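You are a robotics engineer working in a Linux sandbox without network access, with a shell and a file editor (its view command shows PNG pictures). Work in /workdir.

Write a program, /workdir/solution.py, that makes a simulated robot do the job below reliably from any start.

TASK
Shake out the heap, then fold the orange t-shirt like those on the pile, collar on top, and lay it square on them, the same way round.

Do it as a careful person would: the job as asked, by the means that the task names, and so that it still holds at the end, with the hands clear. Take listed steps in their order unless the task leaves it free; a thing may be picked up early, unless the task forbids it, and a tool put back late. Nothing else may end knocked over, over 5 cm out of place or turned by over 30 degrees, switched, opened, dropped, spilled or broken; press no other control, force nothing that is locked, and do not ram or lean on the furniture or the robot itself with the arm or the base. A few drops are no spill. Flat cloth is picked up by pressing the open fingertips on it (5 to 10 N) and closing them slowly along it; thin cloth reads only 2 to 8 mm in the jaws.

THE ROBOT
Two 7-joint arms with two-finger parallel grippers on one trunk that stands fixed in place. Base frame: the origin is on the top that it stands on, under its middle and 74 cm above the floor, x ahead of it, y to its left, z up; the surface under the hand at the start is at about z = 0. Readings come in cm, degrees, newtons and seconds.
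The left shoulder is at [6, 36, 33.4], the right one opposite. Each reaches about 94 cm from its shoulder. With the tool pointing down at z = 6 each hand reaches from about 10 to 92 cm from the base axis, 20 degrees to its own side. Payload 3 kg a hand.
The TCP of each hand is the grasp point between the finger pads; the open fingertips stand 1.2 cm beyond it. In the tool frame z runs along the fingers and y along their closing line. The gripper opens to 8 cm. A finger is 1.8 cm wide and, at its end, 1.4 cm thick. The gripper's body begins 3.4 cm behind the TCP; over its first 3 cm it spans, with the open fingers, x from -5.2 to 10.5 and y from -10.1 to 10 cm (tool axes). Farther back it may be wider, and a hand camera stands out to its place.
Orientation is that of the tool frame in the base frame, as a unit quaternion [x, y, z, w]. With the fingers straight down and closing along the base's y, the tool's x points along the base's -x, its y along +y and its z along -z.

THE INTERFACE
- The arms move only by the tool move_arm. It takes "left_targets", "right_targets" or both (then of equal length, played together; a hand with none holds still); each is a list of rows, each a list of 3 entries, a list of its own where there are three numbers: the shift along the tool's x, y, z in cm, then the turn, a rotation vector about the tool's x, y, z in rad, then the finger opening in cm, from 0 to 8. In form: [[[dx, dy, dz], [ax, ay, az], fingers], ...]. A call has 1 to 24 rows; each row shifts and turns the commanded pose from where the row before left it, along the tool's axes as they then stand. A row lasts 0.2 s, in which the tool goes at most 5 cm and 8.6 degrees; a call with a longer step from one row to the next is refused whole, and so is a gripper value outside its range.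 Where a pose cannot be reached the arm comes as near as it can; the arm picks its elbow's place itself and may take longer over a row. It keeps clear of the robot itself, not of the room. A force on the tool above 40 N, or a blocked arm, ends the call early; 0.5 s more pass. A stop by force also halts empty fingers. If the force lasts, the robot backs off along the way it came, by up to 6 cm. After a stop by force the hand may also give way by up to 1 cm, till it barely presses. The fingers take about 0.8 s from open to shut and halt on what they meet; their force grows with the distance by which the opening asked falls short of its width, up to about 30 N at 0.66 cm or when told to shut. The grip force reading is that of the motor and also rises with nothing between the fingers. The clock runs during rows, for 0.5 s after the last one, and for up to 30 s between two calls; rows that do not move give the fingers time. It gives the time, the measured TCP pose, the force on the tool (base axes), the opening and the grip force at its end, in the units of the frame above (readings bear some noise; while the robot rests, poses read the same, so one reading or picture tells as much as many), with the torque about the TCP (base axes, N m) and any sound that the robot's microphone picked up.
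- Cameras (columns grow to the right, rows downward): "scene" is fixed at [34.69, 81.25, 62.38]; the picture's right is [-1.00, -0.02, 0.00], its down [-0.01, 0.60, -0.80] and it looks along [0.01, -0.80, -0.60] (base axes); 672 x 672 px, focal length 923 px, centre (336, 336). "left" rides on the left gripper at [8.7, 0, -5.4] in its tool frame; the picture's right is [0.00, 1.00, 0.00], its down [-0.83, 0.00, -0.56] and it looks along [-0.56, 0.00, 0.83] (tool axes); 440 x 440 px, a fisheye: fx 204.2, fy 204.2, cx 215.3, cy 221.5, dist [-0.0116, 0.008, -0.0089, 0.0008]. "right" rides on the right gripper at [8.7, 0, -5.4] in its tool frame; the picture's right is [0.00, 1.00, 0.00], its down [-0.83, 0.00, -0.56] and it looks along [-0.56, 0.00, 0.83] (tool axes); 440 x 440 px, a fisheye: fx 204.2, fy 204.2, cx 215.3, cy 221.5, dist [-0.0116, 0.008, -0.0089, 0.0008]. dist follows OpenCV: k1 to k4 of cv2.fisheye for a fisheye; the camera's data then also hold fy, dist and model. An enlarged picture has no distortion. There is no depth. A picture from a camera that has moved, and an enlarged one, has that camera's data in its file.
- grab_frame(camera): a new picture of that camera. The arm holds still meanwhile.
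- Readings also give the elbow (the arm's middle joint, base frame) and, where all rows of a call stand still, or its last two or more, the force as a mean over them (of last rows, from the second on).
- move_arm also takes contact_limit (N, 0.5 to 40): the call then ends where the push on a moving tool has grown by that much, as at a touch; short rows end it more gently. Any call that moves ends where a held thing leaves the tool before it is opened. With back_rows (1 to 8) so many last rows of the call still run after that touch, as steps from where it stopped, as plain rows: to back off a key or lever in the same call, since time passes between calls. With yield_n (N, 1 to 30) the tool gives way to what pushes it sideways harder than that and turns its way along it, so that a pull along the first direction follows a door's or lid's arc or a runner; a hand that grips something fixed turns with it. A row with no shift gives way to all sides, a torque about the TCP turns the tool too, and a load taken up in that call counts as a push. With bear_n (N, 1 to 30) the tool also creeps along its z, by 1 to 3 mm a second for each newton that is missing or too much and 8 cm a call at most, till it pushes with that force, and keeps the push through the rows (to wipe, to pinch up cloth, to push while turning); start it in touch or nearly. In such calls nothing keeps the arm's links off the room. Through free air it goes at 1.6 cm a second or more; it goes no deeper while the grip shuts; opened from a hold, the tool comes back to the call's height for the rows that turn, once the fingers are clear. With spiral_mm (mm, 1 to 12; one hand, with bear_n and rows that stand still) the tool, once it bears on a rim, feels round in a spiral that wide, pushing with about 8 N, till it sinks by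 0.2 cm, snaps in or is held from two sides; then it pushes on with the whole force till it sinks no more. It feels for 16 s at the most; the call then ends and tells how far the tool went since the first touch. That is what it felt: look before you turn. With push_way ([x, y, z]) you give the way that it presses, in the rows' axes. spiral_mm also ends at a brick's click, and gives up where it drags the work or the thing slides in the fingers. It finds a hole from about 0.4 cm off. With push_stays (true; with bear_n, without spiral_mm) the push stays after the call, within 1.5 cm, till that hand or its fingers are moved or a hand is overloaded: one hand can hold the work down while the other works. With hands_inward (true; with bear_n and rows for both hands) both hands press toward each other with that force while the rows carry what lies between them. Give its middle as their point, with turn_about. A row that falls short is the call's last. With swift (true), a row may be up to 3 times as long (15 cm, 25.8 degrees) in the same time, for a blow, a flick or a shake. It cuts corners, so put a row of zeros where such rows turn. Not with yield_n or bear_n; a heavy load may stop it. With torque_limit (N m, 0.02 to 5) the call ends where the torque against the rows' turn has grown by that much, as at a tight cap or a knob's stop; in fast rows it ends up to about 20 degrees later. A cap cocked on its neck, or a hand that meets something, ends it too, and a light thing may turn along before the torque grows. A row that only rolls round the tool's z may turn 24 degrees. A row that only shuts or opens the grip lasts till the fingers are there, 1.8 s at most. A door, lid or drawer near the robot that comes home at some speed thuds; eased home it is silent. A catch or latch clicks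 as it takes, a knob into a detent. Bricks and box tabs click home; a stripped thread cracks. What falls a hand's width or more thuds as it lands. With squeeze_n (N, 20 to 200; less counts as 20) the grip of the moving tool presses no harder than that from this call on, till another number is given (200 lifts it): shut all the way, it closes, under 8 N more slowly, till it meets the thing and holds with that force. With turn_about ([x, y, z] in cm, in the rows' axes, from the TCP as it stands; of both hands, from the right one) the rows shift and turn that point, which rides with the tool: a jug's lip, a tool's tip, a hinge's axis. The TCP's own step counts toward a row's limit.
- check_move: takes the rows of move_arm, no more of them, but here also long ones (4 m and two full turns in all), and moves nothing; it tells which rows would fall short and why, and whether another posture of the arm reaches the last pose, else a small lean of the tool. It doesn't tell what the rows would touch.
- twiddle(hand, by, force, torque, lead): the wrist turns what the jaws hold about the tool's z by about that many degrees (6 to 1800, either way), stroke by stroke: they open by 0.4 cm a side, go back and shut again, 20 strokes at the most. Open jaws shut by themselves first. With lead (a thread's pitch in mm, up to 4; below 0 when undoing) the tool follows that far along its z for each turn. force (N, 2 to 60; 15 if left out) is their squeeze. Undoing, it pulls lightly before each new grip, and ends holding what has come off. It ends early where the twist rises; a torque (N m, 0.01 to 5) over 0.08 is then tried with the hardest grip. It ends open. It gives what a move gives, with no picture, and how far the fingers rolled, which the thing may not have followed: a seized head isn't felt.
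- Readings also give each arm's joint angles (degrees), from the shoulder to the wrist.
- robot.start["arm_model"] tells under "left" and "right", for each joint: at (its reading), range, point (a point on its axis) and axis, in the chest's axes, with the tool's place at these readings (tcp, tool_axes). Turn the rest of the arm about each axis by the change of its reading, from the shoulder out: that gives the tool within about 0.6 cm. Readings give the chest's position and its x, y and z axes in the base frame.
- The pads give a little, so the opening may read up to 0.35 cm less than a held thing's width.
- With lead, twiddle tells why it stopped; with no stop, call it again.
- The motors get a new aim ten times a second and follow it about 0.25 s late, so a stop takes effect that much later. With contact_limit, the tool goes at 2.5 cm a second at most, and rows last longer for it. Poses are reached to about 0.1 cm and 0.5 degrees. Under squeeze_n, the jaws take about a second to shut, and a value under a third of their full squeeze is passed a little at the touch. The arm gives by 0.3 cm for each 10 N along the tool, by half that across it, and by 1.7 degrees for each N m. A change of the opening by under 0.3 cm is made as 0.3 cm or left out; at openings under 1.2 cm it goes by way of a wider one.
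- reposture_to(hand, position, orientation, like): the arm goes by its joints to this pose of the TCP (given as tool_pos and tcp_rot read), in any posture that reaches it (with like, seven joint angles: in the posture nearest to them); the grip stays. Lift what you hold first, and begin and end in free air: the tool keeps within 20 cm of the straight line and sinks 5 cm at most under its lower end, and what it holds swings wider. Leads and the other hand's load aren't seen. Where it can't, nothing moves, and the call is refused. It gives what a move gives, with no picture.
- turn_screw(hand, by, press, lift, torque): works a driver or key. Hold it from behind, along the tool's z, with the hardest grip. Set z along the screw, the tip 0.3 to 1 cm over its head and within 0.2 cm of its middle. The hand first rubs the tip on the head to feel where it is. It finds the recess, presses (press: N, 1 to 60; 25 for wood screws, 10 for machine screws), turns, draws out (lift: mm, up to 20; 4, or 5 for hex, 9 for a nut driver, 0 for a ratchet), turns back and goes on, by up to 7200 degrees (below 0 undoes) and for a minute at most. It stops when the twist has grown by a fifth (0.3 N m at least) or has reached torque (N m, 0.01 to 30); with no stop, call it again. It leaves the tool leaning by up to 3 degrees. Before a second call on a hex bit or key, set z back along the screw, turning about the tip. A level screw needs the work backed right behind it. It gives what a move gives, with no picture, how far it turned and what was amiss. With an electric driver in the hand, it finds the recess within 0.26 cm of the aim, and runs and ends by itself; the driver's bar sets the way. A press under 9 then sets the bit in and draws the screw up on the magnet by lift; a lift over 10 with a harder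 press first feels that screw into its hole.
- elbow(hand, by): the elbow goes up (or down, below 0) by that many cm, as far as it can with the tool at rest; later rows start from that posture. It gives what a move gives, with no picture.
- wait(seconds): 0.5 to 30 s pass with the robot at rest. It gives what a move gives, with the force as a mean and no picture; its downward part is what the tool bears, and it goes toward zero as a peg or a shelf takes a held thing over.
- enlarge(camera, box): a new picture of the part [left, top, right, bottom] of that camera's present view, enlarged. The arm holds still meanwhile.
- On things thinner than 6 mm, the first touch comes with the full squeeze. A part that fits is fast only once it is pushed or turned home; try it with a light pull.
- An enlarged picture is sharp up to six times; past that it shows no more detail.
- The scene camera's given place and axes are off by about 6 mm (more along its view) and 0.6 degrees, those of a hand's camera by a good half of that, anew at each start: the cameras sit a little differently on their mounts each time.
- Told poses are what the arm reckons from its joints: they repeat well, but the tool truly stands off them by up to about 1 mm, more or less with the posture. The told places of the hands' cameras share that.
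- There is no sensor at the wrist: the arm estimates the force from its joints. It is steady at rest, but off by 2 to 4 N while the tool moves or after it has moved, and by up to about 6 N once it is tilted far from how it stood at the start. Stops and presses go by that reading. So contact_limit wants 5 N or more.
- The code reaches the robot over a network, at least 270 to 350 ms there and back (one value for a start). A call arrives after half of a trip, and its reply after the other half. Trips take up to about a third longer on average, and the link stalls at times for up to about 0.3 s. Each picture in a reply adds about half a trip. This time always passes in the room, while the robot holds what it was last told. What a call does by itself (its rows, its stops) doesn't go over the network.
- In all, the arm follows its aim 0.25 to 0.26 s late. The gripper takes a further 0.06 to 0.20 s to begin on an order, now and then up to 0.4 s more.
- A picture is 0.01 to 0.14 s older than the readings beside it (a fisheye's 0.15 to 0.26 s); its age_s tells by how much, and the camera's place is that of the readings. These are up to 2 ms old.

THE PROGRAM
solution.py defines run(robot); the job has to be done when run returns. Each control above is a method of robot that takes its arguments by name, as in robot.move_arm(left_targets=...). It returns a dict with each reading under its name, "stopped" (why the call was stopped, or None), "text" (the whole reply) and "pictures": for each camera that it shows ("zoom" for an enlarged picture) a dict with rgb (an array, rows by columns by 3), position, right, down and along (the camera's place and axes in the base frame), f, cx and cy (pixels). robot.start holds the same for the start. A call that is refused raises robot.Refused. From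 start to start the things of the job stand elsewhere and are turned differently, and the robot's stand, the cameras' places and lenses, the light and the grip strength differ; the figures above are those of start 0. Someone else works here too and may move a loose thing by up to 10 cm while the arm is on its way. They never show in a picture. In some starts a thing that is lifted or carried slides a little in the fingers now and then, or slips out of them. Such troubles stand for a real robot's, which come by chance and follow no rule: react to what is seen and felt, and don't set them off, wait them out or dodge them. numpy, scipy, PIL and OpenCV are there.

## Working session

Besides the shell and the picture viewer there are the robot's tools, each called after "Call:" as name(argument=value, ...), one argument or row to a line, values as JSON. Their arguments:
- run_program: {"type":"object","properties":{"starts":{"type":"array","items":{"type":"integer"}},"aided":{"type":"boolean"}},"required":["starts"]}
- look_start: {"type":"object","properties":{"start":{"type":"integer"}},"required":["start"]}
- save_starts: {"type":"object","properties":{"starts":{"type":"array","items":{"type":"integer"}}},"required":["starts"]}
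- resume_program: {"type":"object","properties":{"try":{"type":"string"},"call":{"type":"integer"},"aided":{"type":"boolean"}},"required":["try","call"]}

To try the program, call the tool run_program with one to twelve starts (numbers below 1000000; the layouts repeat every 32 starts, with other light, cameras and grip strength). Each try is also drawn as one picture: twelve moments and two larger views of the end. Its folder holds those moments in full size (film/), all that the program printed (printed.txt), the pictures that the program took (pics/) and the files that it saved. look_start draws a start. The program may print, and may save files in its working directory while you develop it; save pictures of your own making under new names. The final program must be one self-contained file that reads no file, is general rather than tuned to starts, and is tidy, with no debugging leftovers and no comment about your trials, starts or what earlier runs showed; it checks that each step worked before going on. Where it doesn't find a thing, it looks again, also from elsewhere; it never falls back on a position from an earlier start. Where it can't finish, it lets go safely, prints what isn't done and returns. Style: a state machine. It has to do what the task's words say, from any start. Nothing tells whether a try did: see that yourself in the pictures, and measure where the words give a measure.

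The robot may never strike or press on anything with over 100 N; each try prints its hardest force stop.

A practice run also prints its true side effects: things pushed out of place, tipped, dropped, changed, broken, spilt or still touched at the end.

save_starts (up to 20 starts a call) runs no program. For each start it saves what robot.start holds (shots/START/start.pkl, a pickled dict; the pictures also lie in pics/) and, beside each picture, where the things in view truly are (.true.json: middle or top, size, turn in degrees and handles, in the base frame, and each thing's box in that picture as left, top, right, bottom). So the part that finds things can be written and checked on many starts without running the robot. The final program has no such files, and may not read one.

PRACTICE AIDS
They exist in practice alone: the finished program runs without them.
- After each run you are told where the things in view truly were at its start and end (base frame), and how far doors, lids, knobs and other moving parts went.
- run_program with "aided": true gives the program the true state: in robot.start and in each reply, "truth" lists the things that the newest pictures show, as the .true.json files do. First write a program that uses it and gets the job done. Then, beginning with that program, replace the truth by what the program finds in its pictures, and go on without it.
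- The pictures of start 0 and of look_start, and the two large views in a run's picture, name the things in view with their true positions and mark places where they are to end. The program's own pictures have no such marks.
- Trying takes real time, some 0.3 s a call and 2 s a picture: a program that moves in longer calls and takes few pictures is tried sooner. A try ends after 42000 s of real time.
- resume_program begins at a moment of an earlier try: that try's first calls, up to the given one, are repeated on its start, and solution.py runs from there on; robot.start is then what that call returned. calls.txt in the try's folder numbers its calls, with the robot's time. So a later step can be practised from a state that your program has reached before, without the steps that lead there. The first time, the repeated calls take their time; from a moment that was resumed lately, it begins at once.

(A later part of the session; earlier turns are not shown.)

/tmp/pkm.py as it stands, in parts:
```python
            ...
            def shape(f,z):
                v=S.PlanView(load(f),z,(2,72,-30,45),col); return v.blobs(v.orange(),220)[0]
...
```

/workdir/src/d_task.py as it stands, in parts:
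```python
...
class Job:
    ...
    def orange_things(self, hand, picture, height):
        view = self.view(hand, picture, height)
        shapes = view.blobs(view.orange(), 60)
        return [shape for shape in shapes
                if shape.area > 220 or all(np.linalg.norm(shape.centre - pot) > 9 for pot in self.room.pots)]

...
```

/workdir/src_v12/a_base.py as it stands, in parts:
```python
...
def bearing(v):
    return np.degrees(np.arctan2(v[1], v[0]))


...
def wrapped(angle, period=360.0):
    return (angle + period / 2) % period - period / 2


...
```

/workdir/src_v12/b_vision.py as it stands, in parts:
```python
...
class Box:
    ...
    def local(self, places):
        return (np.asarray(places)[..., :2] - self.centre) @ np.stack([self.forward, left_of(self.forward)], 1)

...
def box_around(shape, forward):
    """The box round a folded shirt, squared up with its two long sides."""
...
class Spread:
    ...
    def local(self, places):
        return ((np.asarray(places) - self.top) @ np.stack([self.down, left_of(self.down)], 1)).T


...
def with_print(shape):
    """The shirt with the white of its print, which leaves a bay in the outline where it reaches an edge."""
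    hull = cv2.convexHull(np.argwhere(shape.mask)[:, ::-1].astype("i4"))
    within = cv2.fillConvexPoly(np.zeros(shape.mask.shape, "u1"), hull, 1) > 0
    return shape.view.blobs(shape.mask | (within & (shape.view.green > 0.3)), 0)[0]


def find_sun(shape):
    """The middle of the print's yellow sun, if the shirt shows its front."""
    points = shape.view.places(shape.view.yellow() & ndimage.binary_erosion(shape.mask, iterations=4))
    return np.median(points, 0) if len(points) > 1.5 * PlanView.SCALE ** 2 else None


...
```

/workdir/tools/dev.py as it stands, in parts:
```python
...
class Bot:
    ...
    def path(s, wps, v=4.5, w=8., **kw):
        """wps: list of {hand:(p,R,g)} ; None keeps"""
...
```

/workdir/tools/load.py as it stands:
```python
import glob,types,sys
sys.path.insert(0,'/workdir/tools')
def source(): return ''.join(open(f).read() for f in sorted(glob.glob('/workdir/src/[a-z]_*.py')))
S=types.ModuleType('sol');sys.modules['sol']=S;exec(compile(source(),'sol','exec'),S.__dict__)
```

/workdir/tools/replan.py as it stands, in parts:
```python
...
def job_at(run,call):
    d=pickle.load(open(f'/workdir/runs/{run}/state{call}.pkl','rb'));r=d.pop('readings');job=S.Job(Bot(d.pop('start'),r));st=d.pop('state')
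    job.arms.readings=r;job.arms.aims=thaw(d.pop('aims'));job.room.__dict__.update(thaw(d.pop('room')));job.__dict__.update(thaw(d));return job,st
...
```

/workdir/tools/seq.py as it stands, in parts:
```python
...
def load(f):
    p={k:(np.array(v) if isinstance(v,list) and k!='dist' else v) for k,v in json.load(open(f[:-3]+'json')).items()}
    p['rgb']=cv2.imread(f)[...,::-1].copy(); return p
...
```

```bash
cd /workdir && cat tools/replan.py; cat tools/build.py; cat tools/mock.py; cat tools/mockall.sh
```

```text
# replan.py RUNDIR CALL : run one state offline from a saved state with a kinematic stand-in robot; print the poses
import sys,pickle,numpy as np
sys.path.insert(0,'/workdir/tools')
from load import S
from scipy.spatial.transform import Rotation as Rot
np.set_printoptions(precision=1,suppress=True,linewidth=200)
def thaw(v):
    if isinstance(v, dict): return {k: thaw(x) for k, x in v.items()}
    if isinstance(v, list): return [thaw(x) for x in v]
    if isinstance(v, tuple) and len(v) == 3 and isinstance(v[0], str) and v[0] == 'obj':
        o = object.__new__(getattr(S,v[1])); o.__dict__.update(thaw(v[2])); return o
    return v
class Bot:
    class Refused(Exception): pass
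    def __init__(m,start,r): m.start=start;m.r=dict(r);m.show=True
    def move_arm(m,left_targets=None,right_targets=None,**k):
        r=dict(m.r);out=[]
        for h,rows in(('left',left_targets),('right',right_targets)):
            if not rows: continue
            p=np.array(r[h+'_tool_pos']);R=Rot.from_quat(r[h+'_tcp_rot'])
            for d,a,g in rows: p=p+R.apply(d);R=R*Rot.from_rotvec(a);r[h+'_finger_gap']=max(g,.3)
            r[h+'_tool_pos']=p.tolist();r[h+'_tcp_rot']=R.as_quat().tolist();r[h+'_elbow']=[0,0,99];M=R.as_matrix()
            out.append(f"{h[0]} {p} cam {S.bearing(M[:2,0]):.0f} lean {S.unit(-M[:2,2])*np.degrees(np.arccos(min(-M[2,2],1)))} g {g:.1f} n {len(rows)}")
        if m.show: print('  ',' | '.join(out),k or '')
        r['stopped']=None;m.r=r;return r
    def elbow(m,**k): return m.r
    def reposture_to(m,**k): return m.r
def job_at(run,call):
    d=pickle.load(open(f'/workdir/runs/{run}/state{call}.pkl','rb'));r=d.pop('readings');job=S.Job(Bot(d.pop('start'),r));st=d.pop('state')
    job.arms.readings=r;job.arms.aims=thaw(d.pop('aims'));job.room.__dict__.update(thaw(d.pop('room')));job.__dict__.update(thaw(d));return job,st
if __name__=='__main__':
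    job,st=job_at(sys.argv[1],sys.argv[2]);print(st);print(getattr(job,sys.argv[3] if len(sys.argv)>3 else st)())
import glob,sys
# build.py final | build.py "dict(stop=[..],resume=('013_start0',24))" [extra.py]
src=''.join(open(f).read() for f in sorted(glob.glob('/workdir/src/[a-z]_*.py')))
if sys.argv[1]!='final':
    src+=open('/workdir/tools/hooks.py').read().replace('__CFG__',sys.argv[1])
    for f in sys.argv[2:]: src+=open(f).read()
open('/workdir/solution.py','w').write(src);compile(src,'s','exec');print(len(src.split('\n')),'lines')
from load import S;from data import *;from layouts import WALL
import numpy as np,cv2,sys,time
from scipy.spatial.transform import Rotation as Rot
np.set_printoptions(precision=1,suppress=True,linewidth=200)
D=survey()
LEFT={**{i:55 for i in range(32)},4:60,8:60,10:60,21:60,7:65,14:65,18:65,30:65,16:70}
HALF=[(0,.8),(3,.55),(5,0),(6,.7),(13.5,4.3),(23.5,10.5),(19.5,18.3),(15.6,17)]
def flat(L,l=None,r=None):
    side=lambda w:[(v,u) for u,v in HALF]+[(L,15.6)] if w is None else [(v,u) for u,v in HALF[:4]]+[(2.2,w),(L,w)]
    return np.array(side(l)+[(v,-u) for v,u in side(r)[::-1]])
PULL=True
class Mock:
    class Refused(Exception): pass
    def __init__(m,s):
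        m.start=start(s);m.s=s;m.r={k:v for k,v in m.start.items() if k not in('pictures','arm_model')};m.rows=0;m.calls=0;m.log=[]
        m.tc={h:S.PlanView(m.start['pictures'][h],0,(22,48,-10,50)).table_colour for h in S.HANDS}
        v=S.PlanView(D[s][1],4,(10,WALL[s]-1,LEFT[s]-132,0),m.tc['right']);m.pile=v.blobs(v.teal(),200)[0].outline
        v=S.PlanView(D[s][1],8,(10,WALL[s]-1,LEFT[s]-132,0),m.tc['right']);m.pot=v.blobs(v.orange(),50)[0].outline
        t=thing(D[s][0],'orange');t0=thing(D[0][3],'orange');v=S.PlanView(D[0][3],.6,(20,64,10,54),S.PlanView(start(0)['pictures']['left'],0,(22,48,-10,50)).table_colour)
        o=v.blobs(v.orange(),100)[0].outline-t0['centre'][:2];a=np.radians(S.bearing(np.subtract(t['neck'],t['centre']))-S.bearing(np.subtract(t0['neck'],t0['centre'])))
        m.shirt=o@np.array([[np.cos(a),np.sin(a)],[-np.sin(a),np.cos(a)]])+t['centre'][:2];m.z=.6;m.print=False
    def move_arm(m,left_targets=None,right_targets=None,**k):
        if m.job.trail: m.trail=list(m.job.trail)
        m.calls+=1;m.rows+=len(left_targets or right_targets);r=dict(m.r);f=3 if k.get('swift') else 1
        for h,rows in(('left',left_targets),('right',right_targets)):
            if not rows: continue
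            assert len(rows)<=24
            p=np.array(r[h+'_tool_pos']);R=Rot.from_quat(r[h+'_tcp_rot'])
            for d,a,g in rows:
                assert np.linalg.norm(d)<=5*f and np.degrees(np.linalg.norm(a))<=8.6*f and 0<=g<=8,(d,a,g)
                p=p+R.apply(d);R=R*Rot.from_rotvec(a)
                if g>.65 and r[h+'_finger_gap']<.65: m.rel[h]=p.copy();m.log.append((m.job.state,'rel',h,p,R))
                r[h+'_finger_gap']=max(g,.6)
            if 'bear_n' in k and g>0: m.log.append((m.job.state,'pin',h,p,R))
            r[h+'_tool_pos']=p.tolist();r[h+'_tcp_rot']=R.as_quat().tolist();r[h+'_elbow']=[0,0,99]
        r['stopped']=None;m.r=r
        if m.rel: m.script();m.rel={}
        return r
    rel={}
    def script(m):
        st=m.job.state;c=np.mean(list(m.rel.values()),0)[:2]
        if st=='hang': m.shirt=c+np.array([(0,-2),(6,15),(6,32),(0,44),(-4,36),(-7,20)])
        if st=='shake_open':
            x=m.trail[-3]['left'].place[0]-1;L=min(31,x-c[0]+4);m.N=c[0];m.shirt=np.array([x-L,c[1]])+np.array([(0,23),(3,22),(7,15.6),(L,15.6),(L,-15.6),(7,-15.6),(3,-22),(0,-23)])
        if st=='spread_out':
            x=m.trail[4]['left'].place[0];tip=max(x,c[0]-39.8);m.L=min(43,WALL[m.s]-.6-tip);m.o=np.array([tip,c[1]+.5]);m.shirt=m.o+flat(m.L)*[1,1];m.print=False;m.w={};m.T=x
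        if st=='draw_in':
            P=[p for s_,k,h,p,R in m.log if s_==st and k=='pin'][-2:];d=np.mean(P,0)[0]-c[0];m.L-=d-.7;m.crew+=' draw%.0f@%.0f'%(d,np.mean(P,0)[0]-m.o[0]);m.shirt=m.o+flat(m.L,8.6,8.6)
        if st=='fold_hem': m.crew+=' g%.1f %s'%(np.mean([p[0] for s_,k,h,p,R in m.log if s_==st and k=='pin'][-2:])-m.o[0],'END' if abs(m.log[-1][4].as_matrix()[0,1])>.85 else 'side');m.shirt=m.o+flat(22.2,9,9)
        if st=='fold_side': m.w[m.job.side]=8.7;m.crew=getattr(m,'crew','')+' '+''.join(h[0] for h in sorted(m.rel,key=lambda h:m.rel[h][0]));m.shirt=m.o+flat(m.L,m.w.get('left'),m.w.get('right'))
        if st=='stack': m.shirt=m.pile;m.z=5.7;m.print=True
    def elbow(m,**k): return m.r
    def reposture_to(m,**k): return m.r
    def wait(m,**k): return m.r
    def render(m,h):
        cam=m.job.arms.camera(h);u,v=np.meshgrid(np.arange(440.),np.arange(440.));x=(u-cam['cx'])/cam['f'];y=(v-cam['cy'])/cam['fy'];d=np.hypot(x,y)+1e-9;th=d*(1+.0116*d*d)
        ray=(np.sin(th)*x/d)[...,None]*cam['right']+(np.sin(th)*y/d)[...,None]*cam['down']+np.cos(th)[...,None]*cam['along']
        hit=lambda z:cam['position'][:2]+ray[...,:2]*((z-cam['position'][2])/np.minimum(ray[...,2],-1e-3))[...,None]
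        P=hit(0);im=np.ones((440,440,3));im[(P[...,0]>WALL[m.s])|(P[...,1]>LEFT[m.s])|(P[...,1]<LEFT[m.s]-133)]=(1.52,1.23,1)
        for poly,z,c in((m.pile,4,(1.1,1.33,1.15)),(m.pot,8,(1.3,.65,.4)),(m.shirt,m.z,(1.9,.95,.55))):
            T=cv2.fillPoly(np.zeros((1000,2000),'u1'),[((poly+[0,100])[:,::-1]*10).round().astype('i4')],1);Q=hit(z)
            im[cv2.remap(T,((Q[...,1]+100)*10).astype('f4'),(Q[...,0]*10).astype('f4'),0)>0]=c
        if m.print: im[np.linalg.norm(hit(m.z)-m.job.room.pile.place(-2.7,0),axis=-1)<2]=(2,1.8,.5)
        return dict(cam,rgb=np.clip(im*m.tc[h],0,255).astype('u1'))
    def grab_frame(m,camera): m.calls+=1;return {'pictures':{camera:m.render(camera)}}
    def enlarge(m,camera,box): m.calls+=1;return {'pictures':{'zoom':m.render(camera)}}
def go(s,verbose=False):
    m=Mock(s);t=time.process_time();m.job=job=S.Job(m);trail=[];job.arms.twist=lambda h:0
    for n in ('survey', 'inspect', 'hang', 'shake_open', 'spread_out', 'inspect_sides', 'fold_side', 'draw_in', 'fold_hem', 'inspect_packet', 'stack', 'check', 'recover', 'give_up'):
        if not hasattr(job,n): continue
        def w(n=n,f=getattr(job,n)):
            job.state=n;trail.append(n[:6])
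            if n=='recover' or len(trail)>26: raise KeyError
            return f()
        setattr(job,n,w)
    try: job.run()
    except KeyError: pass
    print(s,'wall',WALL[s],trail[-2:],len(trail),'N %.0f T %.1f top %.0f,%.0f L %.0f'%(getattr(m,'N',0),getattr(m,'T',0),*getattr(m,'o',(0,0)),getattr(m,'L',0)),getattr(m,'crew',''),'rows',m.rows,'calls',m.calls,'cpu %.0f'%(time.process_time()-t),'|',*['%s.%s.%s(%d,%d)'%(st[-4:],k,h[0],*l) for st,k,h,p,R in m.log for z in[-R.as_matrix()[:,2]] for l in[np.round(S.unit(z[:2])*np.degrees(np.arccos(min(z[2],1))))] if np.linalg.norm(l)>22 and k=='pin'])
    if verbose:
        for st,k,h,p,R in m.log: M=R.as_matrix();print('   ',st,k,h,p,'cam dir',M[:2,0],'lean',S.unit(-M[:2,2])*np.degrees(np.arccos(min(-M[2,2],1))))
if __name__=='__main__':
    ss=[int(a) for a in sys.argv[1:]] or range(32)
    for s in ss: go(s,len(ss)==1)
cd /workdir/tools; (OMP_NUM_THREADS=1 python3 mock.py $(seq 0 15) > /tmp/m1.txt 2>&1 &  OMP_NUM_THREADS=1 python3 mock.py $(seq 16 31) > /tmp/m2.txt 2>&1; wait); cat /tmp/m1.txt /tmp/m2.txt | grep -v "^The shirt lies" | cut -c1-${1:-330}
```

```bash
cd /workdir && cat > tools/skew.py <<'EOF'
# skew.py RUN.. : stack pinch readings against the final skew (dev runs)
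import sys,glob,re,pickle,numpy as np
sys.path.insert(0,'/workdir/tools')
from replan import job_at,S
np.set_printoptions(precision=1,suppress=True,linewidth=220,sign=' ',floatmode='fixed')
PILES={int(l.split()[0]):[float(x) for x in l.split()[1:]] for l in open('/workdir/tools/piles.txt')}
def parse(l):
    m=re.match(r'(\d+) (\w+) (\w+) t=([\d.]+) n=(\d+) L\((.*?)\) g([-\d.]+) F\((.*?)\) J\((.*?)\) R\((.*?)\) g([-\d.]+) F\((.*?)\) J\((.*?)\)',l)
    a=lambda s:np.array(s.split(','),float)
    return dict(n=int(m[1]),tag=m[2],name=m[3],rows=int(m[5]),L=a(m[6]),gl=float(m[7]),FL=a(m[8]),JL=a(m[9]),R=a(m[10]),gr=float(m[11]),FR=a(m[12]),JR=a(m[13]))
for run in sys.argv[1:]:
  for d in sorted(glob.glob(f'/workdir/runs/{run}_start*')):
    st=int(d.split('start')[1])
    P=pickle.load(open(d+'/pics.pkl','rb')); calls=sorted(int(f.split('state')[1][:-4]) for f in glob.glob(d+'/state*.pkl'))
    log=[parse(l) for l in open(d+'/log.txt')]
    for p in P:
        if p['tag']!='check' or not p['zoom']: continue
        c=max(c for c in calls if c<p['call']); c0=max(k for k in calls if k<c)
        job,s=job_at(d.split('/')[-1],c0)
        if s!='stack': continue
        pile=job.room.pile; pk=job.packet
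        shirt=S.with_print(job.orange_things(p['cam'],p,S.PILE_HEIGHT+1.0)[0]); laid=S.box_around(shirt,pile.forward)
        L=[l for l in log if c0<l['n']<=c and l['name']=='move_arm']
        k=next(i for i,l in enumerate(L) if l['gl']<2 and l['gr']<2)
        pr,cl=L[k-1],L[k]
        hold=[l for l in L[k:] if l['gl']<2]
        sun=S.find_sun(shirt)
        fw=pk.forward
        ax=lambda l:(pk.local(l['L'])[0],pk.local(l['R'])[0])
        print(st,'head %4.0f'%S.bearing(pile.forward),'pk %4.0f'%S.wrapped(S.bearing(pk.forward),180),'TURN %5.1f'%S.wrapped(S.bearing(laid.forward)-S.bearing(pile.forward)),'off',pile.local(laid.centre),'sun',sun is not None and pile.local(sun),
          'gaps %.2f %.2f'%(hold[-1]['gl'],hold[-1]['gr']),'z0',np.array([pr['L'][2],pr['R'][2]]),'z1',np.array([cl['L'][2],cl['R'][2]]),'a0',np.array(ax(pr)),'a1',np.array(ax(cl)),'lat',np.array([pk.local(cl['L'])[1],pk.local(cl['R'])[1]]),'Fz',np.array([pr['FL'][2],pr['FR'][2]]),'J7',pr['JL'][6],pr['JR'][6])
EOF
python3 tools/skew.py 028 029 030 031 2>&1 | cut -c1-260
```

```text
448 head   12 pk   -1 TURN  -0.3 off [-2.6  0.4] sun [-3.7  1.1] gaps 0.76 0.73 z0 [ 2.8  3.1] z1 [ 2.2  2.1] a0 [-8.6 -9.0] a1 [-5.8 -5.8] lat [-5.9  6.3] Fz [-0.3 -0.2] J7 -117.0 33.0
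450 head   25 pk   -3 TURN  -5.9 off [ 0.1 -0.5] sun [-0.0 -0.2] gaps 0.81 0.68 z0 [ 2.6  3.0] z1 [ 2.0  2.2] a0 [-9.8 -9.6] a1 [-6.9 -6.7] lat [-6.7  6.8] Fz [ 0.9 -0.6] J7 -132.0 38.0
451 head  -11 pk    0 TURN  -1.5 off [-3.0 -0.1] sun [-4.6  0.8] gaps 0.80 0.80 z0 [ 2.8  3.2] z1 [ 2.1  2.7] a0 [-8.7 -8.9] a1 [-6.0 -5.9] lat [-6.1  6.5] Fz [-1.0  4.1] J7 -127.0 41.0
452 head   -9 pk   -1 TURN  -5.1 off [-0.2 -0.2] sun [-1.7  1.0] gaps 0.69 0.72 z0 [ 2.8  3.0] z1 [ 2.2  2.2] a0 [-9.2 -9.5] a1 [-6.6 -6.5] lat [-6.2  6.3] Fz [-0.3  2.2] J7 -128.0 42.0
455 head  -12 pk   -2 TURN  -1.3 off [-0.2  0.4] sun [-1.4  0.6] gaps 0.73 0.71 z0 [ 2.7  3.3] z1 [ 2.2  2.9] a0 [-9.0 -9.4] a1 [-6.3 -6.4] lat [-6.5  7.0] Fz [ 1.1  2.3] J7 -138.0 37.0
457 head   22 pk    2 TURN   1.9 off [-0.7  0.6] sun [-2.1  2.7] gaps 0.86 0.45 z0 [ 2.7  3.4] z1 [ 2.1  2.9] a0 [-9.5 -9.6] a1 [-6.6 -6.7] lat [-6.4  7.2] Fz [ 2.3  0.9] J7 -122.0 39.0
458 head   20 pk    0 TURN  -3.4 off [-0.9 -0.3] sun [-2.5 -0.3] gaps 0.78 0.78 z0 [ 2.6  3.0] z1 [ 2.2  2.0] a0 [-8.8 -9.2] a1 [-6.2 -6.1] lat [-6.0  6.0] Fz [ 0.7 -1.7] J7 -115.0 40.0
460 head    9 pk   -2 TURN  -4.6 off [-2.7 -0.6] sun [-4.0 -0.3] gaps 0.81 0.99 z0 [ 2.8  3.0] z1 [ 2.0  2.1] a0 [-8.5 -9.1] a1 [-5.8 -5.9] lat [-6.1  6.1] Fz [ 0.6 -0.4] J7 -126.0 44.0
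462 head  -30 pk    1 TURN  -4.7 off [-0.5 -0.0] sun [-1.6  0.6] gaps 0.70 0.70 z0 [ 3.1  3.1] z1 [ 2.8  2.2] a0 [-9.1 -9.1] a1 [-6.3 -6.3] lat [-7.0  6.8] Fz [ 0.9  1.0] J7 -134.0 -96.0
467 head   11 pk    3 TURN  -5.1 off [-0.5  0.6] sun [-1.4  1.4] gaps 0.70 0.67 z0 [ 3.1  3.5] z1 [ 2.2  2.5] a0 [ -9.4 -10.0] a1 [-6.5 -6.5] lat [-7.0  7.2] Fz [ 0.2  0.6] J7 -113.0 45.0
470 head    9 pk    1 TURN   2.0 off [-1.4 -0.2] sun [-3.3  0.3] gaps 0.74 0.70 z0 [ 2.8  2.8] z1 [ 2.1  2.1] a0 [-9.4 -9.4] a1 [-6.7 -6.6] lat [-6.3  6.2] Fz [-0.5 -0.9] J7 -122.0 42.0
480 head   12 pk   -1 TURN  -1.8 off [ 0.3  1.3] sun [-0.3  2.4] gaps 0.70 0.67 z0 [ 2.1  2.4] z1 [ 2.1  2.1] a0 [-8.8 -9.0] a1 [-6.1 -6.1] lat [-6.0  6.2] Fz [ 3.9  2.1] J7 -125.0 33.0
483 head  -11 pk    1 TURN   0.2 off [ 0.1 -0.3] sun [-2.0 -0.1] gaps 0.78 0.81 z0 [ 2.7  2.5] z1 [ 2.4  2.2] a0 [-9.1 -9.2] a1 [-6.4 -6.4] lat [-6.4  6.3] Fz [ 2.2  2.2] J7 -127.0 41.0
490 head   20 pk   -2 TURN   2.4 off [-0.0  0.4] sun [-1.9  0.8] gaps 0.80 0.80 z0 [ 2.5  2.5] z1 [ 2.3  2.1] a0 [-8.9 -8.8] a1 [-6.1 -6.0] lat [-6.4  6.3] Fz [ 11.4   1.8] J7 -130.0 34.0
492 head    9 pk    1 TURN  -1.2 off [ 0.2 -0.5] sun [-1.3  0.6] gaps 0.83 0.77 z0 [ 2.3  2.1] z1 [ 2.1  1.9] a0 [-9.0 -8.6] a1 [-5.9 -5.8] lat [-6.8  6.9] Fz [  8.6  10.5] J7 -122.0 45.0
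496 head  -13 pk   -1 TURN  -2.2 off [-1.2  0.3] sun [-4.6  1.3] gaps 0.81 0.76 z0 [ 2.1  2.5] z1 [ 2.1  2.1] a0 [-9.3 -9.9] a1 [-6.7 -6.7] lat [-6.5  6.5] Fz [ 9.3  1.4] J7 -145.0 -90.0
497 head  -27 pk   -1 TURN  -2.8 off [-0.2  0.3] sun [-3.2  1.2] gaps 0.78 0.78 z0 [ 2.1  2.8] z1 [ 2.1  2.4] a0 [-9.0 -9.1] a1 [-6.4 -6.4] lat [-6.5  7.0] Fz [ 13.1   0.4] J7 -115.0 26.0
498 head   11 pk   -5 TURN  -5.2 off [-1.0  0.9] sun [-3.4  2.1] gaps 0.81 0.78 z0 [ 2.4  2.4] z1 [ 2.1  2.1] a0 [-9.2 -9.4] a1 [-6.4 -6.3] lat [-6.8  6.9] Fz [ 10.6  11.6] J7 -130.0 36.0
502 head    9 pk    4 TURN  -0.5 off [ 0.3  0.3] sun [-2.3  1.9] gaps 0.81 0.78 z0 [ 2.3  2.4] z1 [ 2.1  2.2] a0 [-8.8 -9.4] a1 [-6.2 -6.1] lat [-6.8  6.9] Fz [  8.4  10.7] J7 -121.0 51.0
510 head  -21 pk   -2 TURN  -6.6 off [-0.2 -1.3] sun [-2.5 -3.0] gaps 0.72 0.84 z0 [ 3.0  2.7] z1 [ 2.5  2.2] a0 [-8.6 -8.6] a1 [-5.8 -5.7] lat [-7.1  6.9] Fz [ 0.1  0.8] J7 -142.0 -99.0
512 head   12 pk    0 TURN  -0.2 off [-0.4  0.9] sun [-1.4  0.4] gaps 0.78 0.81 z0 [ 2.2  2.5] z1 [ 2.0  2.1] a0 [-8.6 -9.0] a1 [-6.1 -6.1] lat [-6.9  7.0] Fz [ 15.3  10.9] J7 -128.0 41.0
513 head   -1 pk   -0 TURN  -6.1 off [-2.2  0.2] sun [-4.5  0.9] gaps 0.90 0.84 z0 [ 2.2  2.2] z1 [ 2.1  2.1] a0 [-9.4 -9.2] a1 [-6.8 -6.6] lat [-6.2  6.4] Fz [ 1.7  9.4] J7 -111.0 27.0
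513 head   -1 pk   -7 TURN  -0.4 off [ 2.5 -0.1] sun [-1.2  0.6] gaps 0.71 0.66 z0 [ 6.5  6.3] z1 [ 6.3  6.2] a0 [-8.3 -8.2] a1 [-6.0 -5.9] lat [ 5.8 -5.9] Fz [  4.4  15.9] J7 -140.0 1.0
514 head   25 pk   -2 TURN  -3.3 off [ 0.6  0.6] sun [-0.5  2.0] gaps 0.78 0.70 z0 [ 2.1  2.3] z1 [ 2.1  2.0] a0 [-9.0 -8.9] a1 [-6.2 -6.0] lat [-6.7  6.8] Fz [ 10.7   2.6] J7 -124.0 37.0
515 head  -11 pk    4 TURN   1.6 off [ 0.3 -0.6] sun [-1.4 -0.7] gaps 0.72 0.72 z0 [ 2.3  2.4] z1 [ 2.1  2.3] a0 [-9.3 -9.2] a1 [-6.5 -6.6] lat [-6.5  6.7] Fz [ 5.3  9.9] J7 -123.0 53.0
516 head   -9 pk   -2 TURN  -3.0 off [-2.1  0.2] sun [-4.5  0.4] gaps 0.85 0.90 z0 [ 2.1  2.2] z1 [ 2.1  2.1] a0 [-9.2 -9.3] a1 [-6.6 -6.5] lat [-6.5  6.5] Fz [ 9.2  9.2] J7 -132.0 36.0
516 head   -9 pk  -12 TURN  -3.9 off [ 2.0 -0.2] sun [-1.0  0.4] gaps 0.75 0.72 z0 [ 6.0  6.1] z1 [ 6.2  6.3] a0 [-8.3 -8.0] a1 [-5.7 -5.5] lat [ 6.3 -6.5] Fz [ 10.1   6.3] J7 -64.0 -172.0
517 head   -7 pk   -3 TURN  -4.0 off [-0.9 -0.2] sun [-2.9 -1.0] gaps 0.78 0.72 z0 [ 2.5  2.6] z1 [ 2.2  2.4] a0 [-8.9 -9.0] a1 [-6.1 -6.0] lat [-6.8  7.1] Fz [ 1.3  4.6] J7 -120.0 38.0
518 head   14 pk   -0 TURN   1.2 off [-2.8  0.4] sun [-6.1  1.1] gaps 0.81 0.81 z0 [ 2.5  2.2] z1 [ 2.1  2.0] a0 [-9.6 -9.6] a1 [-6.9 -6.9] lat [-6.8  6.7] Fz [  1.1  10.9] J7 -126.0 44.0
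519 head  -12 pk    6 TURN   2.3 off [ 0.6 -0.3] sun [-0.7 -0.0] gaps 0.76 0.72 z0 [ 2.3  2.8] z1 [ 1.9  2.4] a0 [-9.3 -9.2] a1 [-6.4 -6.4] lat [-6.3  6.5] Fz [ 11.6   2.4] J7 -132.0 40.0
520 head   21 pk    1 TURN   3.0 off [-1.8 -0.5] sun [-4.2 -0.8] gaps 0.80 0.86 z0 [ 2.2  2.1] z1 [ 2.0  2.1] a0 [-9.1 -9.1] a1 [-6.4 -6.4] lat [-6.3  6.4] Fz [ 10.7  10.2] J7 -132.0 36.0
521 head   22 pk   -3 TURN   8.7 off [-1.1  1.3] sun [-3.6  2.2] gaps 0.91 0.76 z0 [ 2.4  2.3] z1 [ 2.3  2.1] a0 [-9.0 -8.7] a1 [-6.0 -6.0] lat [-6.8  6.6] Fz [ 11.8   4.8] J7 -130.0 30.0
522 head   20 pk   -4 TURN   2.3 off [-0.8  1.5] sun [-2.8  2.5] gaps 0.91 0.76 z0 [ 2.4  2.4] z1 [ 2.2  2.2] a0 [-9.0 -8.5] a1 [-5.8 -5.8] lat [-6.4  6.5] Fz [ 9.9  4.8] J7 -126.0 42.0
524 head    9 pk    3 TURN   0.7 off [ 0.2 -0.6] sun [-1.4 -0.6] gaps 0.82 0.80 z0 [ 2.3  2.4] z1 [ 2.0  2.3] a0 [-9.1 -8.9] a1 [-6.1 -6.2] lat [-6.2  6.4] Fz [ 10.6   2.9] J7 -124.0 53.0
525 head   10 pk   -4 TURN  -5.4 off [-1.4 -0.4] sun [-3.2  0.6] gaps 0.81 0.93 z0 [ 2.9  2.3] z1 [ 2.4  2.1] a0 [-9.6 -9.7] a1 [-6.7 -6.7] lat [-7.1  6.8] Fz [ 2.0  9.1] J7 41.0 -108.0
526 head  -30 pk    6 TURN  -4.3 off [ 0.0  0.0] sun [-2.0  0.5] gaps 0.81 0.76 z0 [ 2.3  2.3] z1 [ 2.3  2.0] a0 [-9.4 -9.6] a1 [-6.6 -6.7] lat [-6.5  6.5] Fz [ 11.8   8.6] J7 -130.0 58.0
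527 head   30 pk    3 TURN  -1.3 off [ 0.9 -0.6] sun [-0.2 -1.0] gaps 0.78 0.78 z0 [ 2.3  2.5] z1 [ 2.1  2.4] a0 [-9.3 -9.6] a1 [-6.5 -6.6] lat [-6.4  6.5] Fz [ 4.0  8.4] J7 -119.0 53.0
528 head  -14 pk    2 TURN  -2.5 off [ 0.5 -1.0] sun [-2.0 -1.6] gaps 0.69 0.80 z0 [ 2.2  2.1] z1 [ 2.0  2.1] a0 [-9.3 -9.5] a1 [-6.6 -6.7] lat [-6.6  6.5] Fz [ 11.9   9.0] J7 -142.0 -95.0
529 head  -27 pk    1 TURN  -2.5 off [ 0.4  0.7] sun [-0.9  1.9] gaps 0.81 0.65 z0 [ 2.2  2.9] z1 [ 2.0  2.5] a0 [-8.9 -9.2] a1 [-6.2 -6.4] lat [-6.3  6.6] Fz [ 9.2  1.7] J7 -123.0 38.0
530 head   11 pk    5 TURN   2.6 off [ 0.7  0.2] sun [-1.5  1.0] gaps 0.78 0.59 z0 [ 2.5  2.8] z1 [ 2.1  2.5] a0 [-9.3 -9.0] a1 [-6.2 -6.3] lat [-6.1  6.5] Fz [ 2.3  3.6] J7 -137.0 41.0
533 head   16 pk    1 TURN   2.0 off [ 0.9  1.3] sun [-0.6  1.4] gaps 0.82 0.72 z0 [ 2.2  2.7] z1 [ 2.3  2.2] a0 [-9.1 -9.3] a1 [-6.5 -6.5] lat [-6.3  6.5] Fz [ 10.6   0.7] J7 -139.0 40.0
534 head    9 pk   -1 TURN   1.8 off [ 1.0 -0.1] sun [-0.4 -0.1] gaps 0.82 0.69 z0 [ 2.1  2.6] z1 [ 2.0  2.2] a0 [-9.0 -9.2] a1 [-6.4 -6.5] lat [-6.3  6.6] Fz [ 11.4   2.4] J7 -125.0 42.0
555 head  -25 pk    3 TURN  -3.9 off [ 0.0 -1.9] sun [-1.2 -2.8] gaps 0.70 0.74 z0 [ 2.1  2.3] z1 [ 2.0  2.1] a0 [-9.9 -9.9] a1 [-7.2 -7.1] lat [-6.1  6.3] Fz [ 10.7   8.9] J7 -114.0 33.0
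```

```bash
cd /workdir && cat > tools/skew2.py <<'EOF'
import sys,glob,re,numpy as np
sys.path.insert(0,'/workdir/tools')
np.set_printoptions(precision=1,suppress=True,linewidth=220,sign=' ',floatmode='fixed')
def parse(l):
    m=re.match(r'(\d+) (\w+) (\w+) t=([\d.]+) n=(\d+) L\((.*?)\) g([-\d.]+) F\((.*?)\) J\((.*?)\) R\((.*?)\) g([-\d.]+) F\((.*?)\) J\((.*?)\)',l)
    a=lambda s:np.array(s.split(','),float)
    return dict(n=int(m[1]),tag=m[2],name=m[3],t=float(m[4]),rows=int(m[5]),L=a(m[6]),gL=float(m[7]),FL=a(m[8]),JL=a(m[9]),R=a(m[10]),gR=float(m[11]),FR=a(m[12]),JR=a(m[13]))
tag=sys.argv[1]
for run in sys.argv[2:]:
  for d in sorted(glob.glob(f'/workdir/runs/{run}_start*')):
    log=[l for l in map(parse,open(d+'/log.txt')) if l['name']=='move_arm']
    for k,l in enumerate(log):
        if l['tag']==tag and l['gL']<2 and l['gR']<2 and log[k-1]['gL']>2:
            h,p=log[k-2],log[k-1]
            print(d[-3:],'dt %.1f %.1f'%(p['t']-h['t'],l['t']-p['t']),' | '.join(f"{s} z {h[s][2]:.1f} {p[s][2]:.1f} {l[s][2]:.1f} Fh {h['F'+s]} Fp {p['F'+s]} g {log[k+1]['g'+s]:.2f} J6 {p['J'+s][5]:.0f}" for s in 'LR'))
EOF
python3 tools/skew2.py stack 029 030 031
```

```text
480 dt 2.2 3.1 L z 3.7 2.1 2.1 Fh [-3.4 -1.5  2.4] Fp [-2.5 -2.0  3.9] g 0.70 J6 20 | R z 3.8 2.4 2.1 Fh [ 2.1  0.7  1.3] Fp [ 3.3 -1.3  2.1] g 0.68 J6 30
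483 dt 2.3 2.5 L z 3.8 2.7 2.4 Fh [-1.2  1.0  1.8] Fp [-0.2  0.4  2.2] g 0.78 J6 33 | R z 3.8 2.5 2.2 Fh [ 1.1  0.8  1.0] Fp [ 1.6  0.1  2.2] g 0.81 J6 22
490 dt 2.2 3.0 L z 4.1 2.5 2.3 Fh [-1.5 -2.2  0.1] Fp [-1.1  1.4 11.4] g 0.80 J6 28 | R z 3.9 2.5 2.1 Fh [-2.7  1.7  2.1] Fp [-2.0 -1.5  1.8] g 0.80 J6 33
492 dt 2.3 2.9 L z 3.9 2.3 2.1 Fh [-0.5 -1.6  0.8] Fp [-2.1  4.9  8.6] g 0.83 J6 20 | R z 3.7 2.1 1.9 Fh [-1.4  1.5  0.2] Fp [-2.5 -5.2 10.5] g 0.74 J6 19
496 dt 2.2 2.5 L z 3.8 2.1 2.1 Fh [ 0.9  1.7 -3.0] Fp [ 0.8  4.1  9.3] g 0.89 J6 45 | R z 3.8 2.5 2.1 Fh [-0.3 -0.9  1.0] Fp [ 1.5 -1.3  1.4] g 0.78 J6 13
497 dt 2.2 2.4 L z 3.7 2.1 2.1 Fh [-2.8 -0.1  1.2] Fp [-6.3  5.6 13.1] g 0.81 J6 17 | R z 3.8 2.8 2.4 Fh [ 0.1 -4.1 -0.2] Fp [ 0.1 -3.0  0.4] g 0.81 J6 23
498 dt 2.3 3.0 L z 4.0 2.4 2.1 Fh [-1.1 -0.5 -0.8] Fp [-1.5  4.6 10.6] g 0.78 J6 24 | R z 4.0 2.4 2.1 Fh [-1.0  3.1  0.6] Fp [ 0.5 -2.2 11.6] g 0.78 J6 26
502 dt 2.2 2.4 L z 3.9 2.3 2.1 Fh [-0.3  0.1  1.0] Fp [-1.4  4.4  8.4] g 0.81 J6 22 | R z 4.0 2.4 2.2 Fh [ 1.1  0.2  0.4] Fp [-1.9 -5.0 10.7] g 0.81 J6 28
509 dt 2.2 3.1 L z 4.1 2.8 2.6 Fh [-1.3  0.9  2.1] Fp [ 0.4  0.6  0.4] g 0.79 J6 31 | R z 4.2 2.5 2.2 Fh [ 1.0  0.0 -1.1] Fp [ 1.1 -4.7  9.9] g 0.76 J6 25
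510 dt 2.3 2.5 L z 4.0 3.0 2.5 Fh [ 2.8  1.6  0.6] Fp [ 2.5  1.1  0.1] g 0.72 J6 37 | R z 3.9 2.7 2.2 Fh [ 1.2 -0.1  1.8] Fp [ 0.2  0.8  0.8] g 0.84 J6 29
512 dt 2.8 2.5 L z 3.7 2.2 2.0 Fh [-0.8 -0.5  0.9] Fp [-4.6  6.1 15.3] g 0.74 J6 28 | R z 4.2 2.5 2.1 Fh [-0.8  2.7 -1.2] Fp [-0.6 -5.6 10.9] g 0.81 J6 32
513 dt 2.3 2.6 L z 3.7 2.2 2.1 Fh [ 0.7  0.3  1.5] Fp [ 0.5 -0.2  1.7] g 0.89 J6 16 | R z 3.8 2.2 2.1 Fh [-1.9  1.2  1.4] Fp [-2.2 -1.9  9.4] g 0.82 J6 27
513 dt 2.5 2.4 L z 7.6 6.5 6.3 Fh [ 2.8  0.6  2.0] Fp [ 2.1  4.2  4.4] g 0.70 J6 6 | R z 7.6 6.3 6.2 Fh [-3.4  1.6  1.1] Fp [-5.4 -4.1 15.9] g 0.66 J6 63
514 dt 2.4 2.5 L z 3.7 2.1 2.1 Fh [ 0.2 -0.7 -0.3] Fp [-0.5  2.6 10.7] g 0.74 J6 17 | R z 3.9 2.3 2.0 Fh [ 1.3 -0.6  0.0] Fp [ 1.9 -1.6  2.6] g 0.70 J6 44
515 dt 2.7 3.1 L z 4.0 2.3 2.1 Fh [-1.9  1.4  0.0] Fp [-0.3  2.9  5.3] g 0.72 J6 30 | R z 4.0 2.4 2.3 Fh [ 0.2 -0.8 -0.5] Fp [-5.2 -7.7  9.9] g 0.72 J6 27
516 dt 2.3 2.5 L z 3.7 2.1 2.1 Fh [ 1.8 -0.2 -0.6] Fp [-0.7  2.5  9.2] g 0.84 J6 24 | R z 3.9 2.2 2.1 Fh [ 1.2  0.5 -3.3] Fp [-1.8 -8.9  9.2] g 0.89 J6 32
516 dt 2.4 3.0 L z 7.5 6.0 6.2 Fh [ 1.5 -0.7 -0.7] Fp [  0.5   4.1  10.1] g 0.75 J6 18 | R z 7.5 6.1 6.3 Fh [ 1.1 -0.9  0.8] Fp [-1.4 -3.3  6.3] g 0.72 J6 39
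517 dt 2.2 2.4 L z 4.0 2.5 2.2 Fh [-0.7 -1.3  2.4] Fp [-0.6 -1.2  1.3] g 0.78 J6 24 | R z 3.9 2.6 2.4 Fh [-2.0  1.0  2.7] Fp [-1.3  0.1  4.6] g 0.70 J6 40
518 dt 2.3 2.5 L z 3.8 2.5 2.1 Fh [ 0.7  2.3  1.4] Fp [ 0.3  1.3  1.1] g 0.81 J6 24 | R z 3.9 2.2 2.0 Fh [-0.1  0.7  0.3] Fp [-2.0 -5.0 10.9] g 0.81 J6 26
518 dt 2.3 3.0 L z 9.3 8.3 7.0 Fh [-1.7  0.8  1.5] Fp [ 1.3  5.7  8.4] g 0.00 J6 58 | R z 7.5 5.9 6.1 Fh [-0.5  0.9 -0.8] Fp [-0.6 -3.6  7.5] g 0.84 J6 44
518 dt 2.3 2.5 L z 9.6 8.6 8.5 Fh [-0.3  1.7  2.9] Fp [ 3.0  3.6  8.9] g 0.00 J6 59 | R z 7.5 5.8 6.0 Fh [ 0.2  1.1  0.5] Fp [ 0.3 -3.5 10.4] g 0.81 J6 44
519 dt 2.2 2.9 L z 3.9 2.3 1.9 Fh [ 0.7  0.2 -1.4] Fp [-1.1  4.1 11.6] g 0.76 J6 37 | R z 4.0 2.8 2.4 Fh [-0.3 -0.9  3.1] Fp [ 0.8 -2.0  2.4] g 0.72 J6 28
520 dt 2.7 3.0 L z 3.8 2.2 2.0 Fh [ 0.7 -0.3 -0.1] Fp [-0.7  5.0 10.7] g 0.82 J6 32 | R z 3.7 2.1 2.1 Fh [ 0.1  1.3 -1.3] Fp [-4.7 -4.8 10.2] g 0.86 J6 25
521 dt 2.2 2.5 L z 4.1 2.4 2.3 Fh [-1.9 -0.3  1.4] Fp [-1.0  5.2 11.8] g 0.95 J6 26 | R z 4.0 2.3 2.1 Fh [-1.0 -0.5  2.2] Fp [-1.6 -1.2  4.8] g 0.76 J6 27
522 dt 2.1 2.9 L z 4.1 2.4 2.2 Fh [-0.5 -1.4 -1.4] Fp [-1.3  4.5  9.9] g 0.91 J6 28 | R z 4.0 2.4 2.2 Fh [ 2.9 -0.7 -0.4] Fp [ 2.7 -2.1  4.8] g 0.76 J6 42
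524 dt 2.2 3.0 L z 3.9 2.3 2.0 Fh [ 0.2 -0.4  0.5] Fp [-1.4  5.4 10.6] g 0.82 J6 25 | R z 4.0 2.4 2.3 Fh [-0.5  0.8  2.3] Fp [-1.0 -0.1  2.9] g 0.80 J6 30
525 dt 2.2 3.1 L z 4.0 2.9 2.4 Fh [-0.7 -1.2  2.9] Fp [ 0.1  0.3  2.0] g 0.81 J6 32 | R z 3.8 2.3 2.1 Fh [-0.9  0.5  0.3] Fp [-2.1 -4.0  9.1] g 0.89 J6 14
526 dt 2.2 2.4 L z 4.0 2.3 2.3 Fh [ 1.8 -0.4 -0.9] Fp [-0.4  3.2 11.8] g 0.81 J6 26 | R z 3.9 2.3 2.0 Fh [ 1.0  1.2  1.3] Fp [-0.6 -4.5  8.6] g 0.76 J6 29
527 dt 2.3 2.5 L z 3.9 2.3 2.1 Fh [-1.5 -0.1  1.4] Fp [-1.7  1.0  4.0] g 0.78 J6 24 | R z 4.1 2.5 2.4 Fh [-0.9  0.0 -0.8] Fp [-2.3 -7.4  8.4] g 0.78 J6 33
528 dt 2.2 2.5 L z 3.8 2.2 2.0 Fh [ 0.3 -2.1  1.0] Fp [-0.7  1.2 11.9] g 0.70 J6 26 | R z 3.7 2.1 2.1 Fh [ 1.2  0.3  0.9] Fp [-2.3 -4.5  9.0] g 0.83 J6 13
529 dt 2.3 2.5 L z 3.7 2.2 2.0 Fh [ 2.3 -0.8 -1.3] Fp [ 1.2  5.3  9.2] g 0.81 J6 20 | R z 4.1 2.9 2.5 Fh [ 1.4 -0.5  0.5] Fp [ 2.4 -1.0  1.7] g 0.68 J6 32
530 dt 2.3 3.0 L z 4.0 2.5 2.1 Fh [-1.5  1.8  1.8] Fp [-1.7  1.5  2.3] g 0.78 J6 25 | R z 3.9 2.8 2.5 Fh [-0.4  0.1  3.0] Fp [-0.8 -1.7  3.6] g 0.63 J6 33
533 dt 2.4 2.5 L z 3.8 2.2 2.3 Fh [ 0.7  1.8 -0.3] Fp [-1.8  6.5 10.6] g 0.86 J6 23 | R z 4.0 2.7 2.2 Fh [-0.1 -1.5 -0.9] Fp [ 0.8 -0.7  0.7] g 0.72 J6 23
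534 dt 2.2 2.4 L z 3.8 2.1 2.0 Fh [-2.4 -1.6  0.4] Fp [-1.7  3.9 11.4] g 0.79 J6 23 | R z 3.8 2.6 2.2 Fh [ 2.6 -1.5  1.6] Fp [ 2.7 -2.5  2.4] g 0.69 J6 32
555 dt 2.3 2.5 L z 3.8 2.1 2.0 Fh [-0.1  0.8 -0.4] Fp [-2.8  5.8 10.7] g 0.74 J6 18 | R z 4.0 2.3 2.1 Fh [ 0.5  0.9 -1.0] Fp [-0.1 -4.1  8.9] g 0.74 J6 34
```

```bash
cd /workdir && python3 tools/skew.py 028 029 030 031 > /tmp/skew.txt 2>&1; (python3 tools/fin2.py 032; python3 tools/fin2.py 033 568 569 570 571 572 573 575 576 577 578 579;  python3 tools/fin2.py 034 580 581 582 583 584 585 586 588 589 590 591) > /tmp/fin.txt; cat > /tmp/reg.py <<'EOF'
import re,numpy as np
np.set_printoptions(precision=2,suppress=True,linewidth=200)
PILES={int(l.split()[0]):[float(x) for x in l.split()[1:]] for l in open('/workdir/tools/piles.txt')}
R=[]
for l in open('/tmp/skew.txt'):
    v=[float(x) for x in re.findall(r'(?<![a-zA-Z])-?\d+\.?\d*',l)]
    st,head,pk,turn,ox,oy,sx,sy,gl,gr,z0l,z0r,z1l,z1r=v[:14]
    if z0l>5: continue
    R.append((st,head,pk,turn,oy,sy,gl-gr,z0r-z0l,z1r-z1l,ox,(z1l+z1r)/2,(gl+gr)/2))
R=np.array(R)
def fit(y,cols,names):
    X=np.c_[np.ones(len(y)),np.array(cols).T]; b=np.linalg.lstsq(X,y,rcond=None)[0]; r=y-X@b; s=r.std(ddof=X.shape[1]); se=s*np.sqrt(np.diag(np.linalg.inv(X.T@X)))
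    print('  sd %.2f -> %.2f'%(y.std(),s),*['%s %.3f+-%.3f'%t for t in zip(['c']+names,b,se)])
for sel,name in((R[:,0]>0,'all'),(R[:,0]>=480,'>=480')):
  Q=R[sel]; print(name,len(Q))
  for k,n in((3,'turn'),(5,'sun'),(4,'off')):
    print(n)
    fit(Q[:,k],[Q[:,1]],['head']); fit(Q[:,k],[Q[:,1],Q[:,7]],['head','dz0']); fit(Q[:,k],[Q[:,1],Q[:,6]],['head','dgap']); fit(Q[:,k],[Q[:,1],Q[:,2],Q[:,6],Q[:,7]],['head','pk','dgap','dz0'])
  print('dgap'); fit(Q[:,6],[Q[:,7]],['dz0']); fit(Q[:,6],[Q[:,8]],['dz1'])
  print('fwd'); fit(Q[:,9],[Q[:,10],Q[:,11]],['z1','gap'])
F=[]
for l in open('/tmp/fin.txt'):
    st=int(l[:3]); t=float(re.search(r'turn (\S+)',l)[1]); off=[float(x) for x in re.search(r'off \[(.*?)\]',l)[1].split()]
    x,y,yaw=PILES[st%32]; F.append((st,yaw+90,x,y,t,off[1],off[0]))
F=np.array(F); print('final',len(F))
fit(F[:,4],[F[:,1]],['head']); fit(F[:,4],[F[:,1],F[:,2]-40,F[:,3]+38],['head','x','y']); fit(F[:,5],[F[:,1]],['head']); fit(F[:,6],[F[:,1],F[:,2]-40],['head','x'])
print(F[np.argsort(F[:,1])])
EOF
python3 /tmp/reg.py
```

```text
all 41
turn
  sd 3.26 -> 3.09 c -1.538+-0.488 head 0.072+-0.028
  sd 3.26 -> 3.12 c -1.705+-0.572 head 0.073+-0.029 dz0 0.964+-1.685
  sd 3.26 -> 2.95 c -1.832+-0.485 head 0.055+-0.028 dgap 10.735+-4.904
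  sd 3.26 -> 2.89 c -1.692+-0.531 head 0.064+-0.029 pk 0.318+-0.178 dgap 11.231+-5.663 dz0 -1.407+-1.831
sun
  sd 1.28 -> 1.25 c 0.461+-0.197 head 0.023+-0.011
  sd 1.28 -> 1.21 c 0.240+-0.222 head 0.025+-0.011 dz0 1.273+-0.653
  sd 1.28 -> 1.08 c 0.274+-0.177 head 0.013+-0.010 dgap 6.828+-1.790
  sd 1.28 -> 1.06 c 0.255+-0.194 head 0.008+-0.011 pk -0.119+-0.065 dgap 7.053+-2.072 dz0 0.268+-0.670
off
  sd 0.71 -> 0.68 c 0.030+-0.107 head 0.014+-0.006
  sd 0.71 -> 0.66 c -0.095+-0.120 head 0.015+-0.006 dz0 0.719+-0.354
  sd 0.71 -> 0.62 c -0.056+-0.101 head 0.009+-0.006 dgap 3.141+-1.026
  sd 0.71 -> 0.59 c -0.088+-0.107 head 0.006+-0.006 pk -0.087+-0.036 dgap 3.087+-1.147 dz0 0.332+-0.371
dgap
  sd 0.10 -> 0.09 c 0.004+-0.016 dz0 0.161+-0.048
  sd 0.10 -> 0.09 c 0.021+-0.015 dz1 0.137+-0.050
fwd
  sd 1.08 -> 0.96 c 10.016+-4.130 z1 -1.122+-1.229 gap -10.486+-2.916
>=480 30
turn
  sd 3.33 -> 3.03 c -1.092+-0.557 head 0.091+-0.032
  sd 3.33 -> 2.98 c -1.420+-0.592 head 0.102+-0.032 dz0 2.738+-1.894
  sd 3.33 -> 2.86 c -1.466+-0.553 head 0.077+-0.031 dgap 14.463+-6.756
  sd 3.33 -> 2.80 c -1.571+-0.560 head 0.095+-0.034 pk 0.326+-0.186 dgap 12.831+-8.077 dz0 0.090+-2.206
sun
  sd 1.41 -> 1.35 c 0.397+-0.248 head 0.031+-0.014
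  sd 1.41 -> 1.30 c 0.215+-0.257 head 0.036+-0.014 dz0 1.514+-0.824
  sd 1.41 -> 1.13 c 0.146+-0.218 head 0.021+-0.012 dgap 9.679+-2.662
  sd 1.41 -> 1.09 c 0.168+-0.219 head 0.015+-0.013 pk -0.139+-0.073 dgap 9.628+-3.156 dz0 0.311+-0.862
off
  sd 0.79 -> 0.74 c 0.050+-0.135 head 0.019+-0.008
  sd 0.79 -> 0.68 c -0.075+-0.135 head 0.023+-0.007 dz0 1.041+-0.434
  sd 0.79 -> 0.62 c -0.084+-0.121 head 0.014+-0.007 dgap 5.140+-1.474
  sd 0.79 -> 0.55 c -0.089+-0.111 head 0.012+-0.007 pk -0.107+-0.037 dgap 4.363+-1.600 dz0 0.586+-0.437
dgap
  sd 0.08 -> 0.07 c 0.012+-0.014 dz0 0.134+-0.044
  sd 0.08 -> 0.08 c 0.023+-0.015 dz1 0.109+-0.064
fwd
  sd 0.99 -> 0.74 c 6.773+-3.989 z1 1.699+-1.448 gap -13.738+-2.781
final 34
  sd 3.24 -> 3.17 c 1.311+-0.545 head 0.057+-0.031
  sd 3.24 -> 3.18 c 1.233+-0.550 head 0.043+-0.033 x -0.112+-0.094 y -0.060+-0.112
  sd 0.66 -> 0.65 c -0.089+-0.111 head 0.011+-0.006
  sd 0.73 -> 0.76 c 0.232+-0.131 head 0.004+-0.008 x 0.002+-0.022
[[558.  -32.   41.  -29.4   1.8  -0.5  -0.9]
 [568.  -32.   39.1 -37.8   0.1  -0.2  -0.4]
 [590.  -32.   41.  -29.4   0.3   0.7  -0.7]
 [561.  -29.   36.6 -43.4  -0.4  -1.3   1.5]
 [570.  -19.   34.7 -42.3   1.2   0.1  -0.2]
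 [572.  -18.   47.  -35.8  -1.3   0.6  -0.8]
 [560.  -16.   49.1 -26.2  -4.1  -0.9  -1.1]
 [583.  -14.   42.3 -34.1   7.5   0.    1. ]
 [579.  -12.   52.4 -36.4   1.5  -0.6   1.2]
 [580.  -10.   42.1 -37.2  -2.1  -0.4   0.3]
 [567.  -10.   39.6 -39.3   1.8   0.5   0.4]
 [573.   -9.   33.2 -42.5   5.1  -0.1   0.7]
 [581.   -9.   37.4 -44.1   0.9   0.    0.6]
 [577.   -2.   31.7 -38.   -6.5  -0.4   1.3]
 [571.    3.   38.  -46.7   3.8  -0.5   0.3]
 [566.    7.   55.2 -39.3  -1.1   0.2   0.7]
 [588.    7.   46.9 -46.6  -2.2  -0.2   0. ]
 [556.    7.   46.9 -46.6   3.4  -0.7   0.9]
 [557.    8.   38.  -35.    1.2  -0.2   0.9]
 [589.    8.   38.  -35.   -1.8  -0.9  -0.7]
 [563.    9.   45.7 -39.9  -0.8  -0.7   1.2]
 [564.    9.   36.  -43.6   1.9  -0.8   0.3]
 [562.    9.   32.9 -31.    2.8   0.3  -0. ]
 [576.   10.   34.3 -35.7  -1.7  -0.3   0.8]
 [582.   12.   35.5 -45.3  -0.4  -1.1  -0. ]
 [565.   15.   32.8 -34.4  -0.3   0.3   0.7]
 [586.   19.   33.1 -36.6   2.1   1.2   0.8]
 [584.   19.   30.9 -36.    6.5   1.1  -1.3]
 [575.   19.   41.6 -35.    3.6  -0.7   0.4]
 [585.   20.   30.8 -42.1   9.8   0.9   0.5]
 [569.   20.   35.7 -36.9   2.   -0.2   0.4]
 [578.   24.   39.4 -37.8   3.9   0.4  -0.6]
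 [559.   28.   38.7 -40.7   4.8   1.2  -0.5]
 [591.   28.   38.7 -40.7   3.4   0.6   0.3]]
```

```bash
cd /workdir && cat runs/034_start587/printed.txt | cut -c1-220; python3 tools/seq.py 034_start587 per=6 s=4.4
```

```text
fold_side: stopped in row 18 (left hand): the arm was blocked (arm near the other arm); the commanded pose is now the measured one
inspect_sides: a hand did not get to its place
fold_side: a hand did not get to its place
fold_side: the left hand has no room for its next move
Not done: the shirt is not folded or laid on the pile.
(980, 1470, 3)
```

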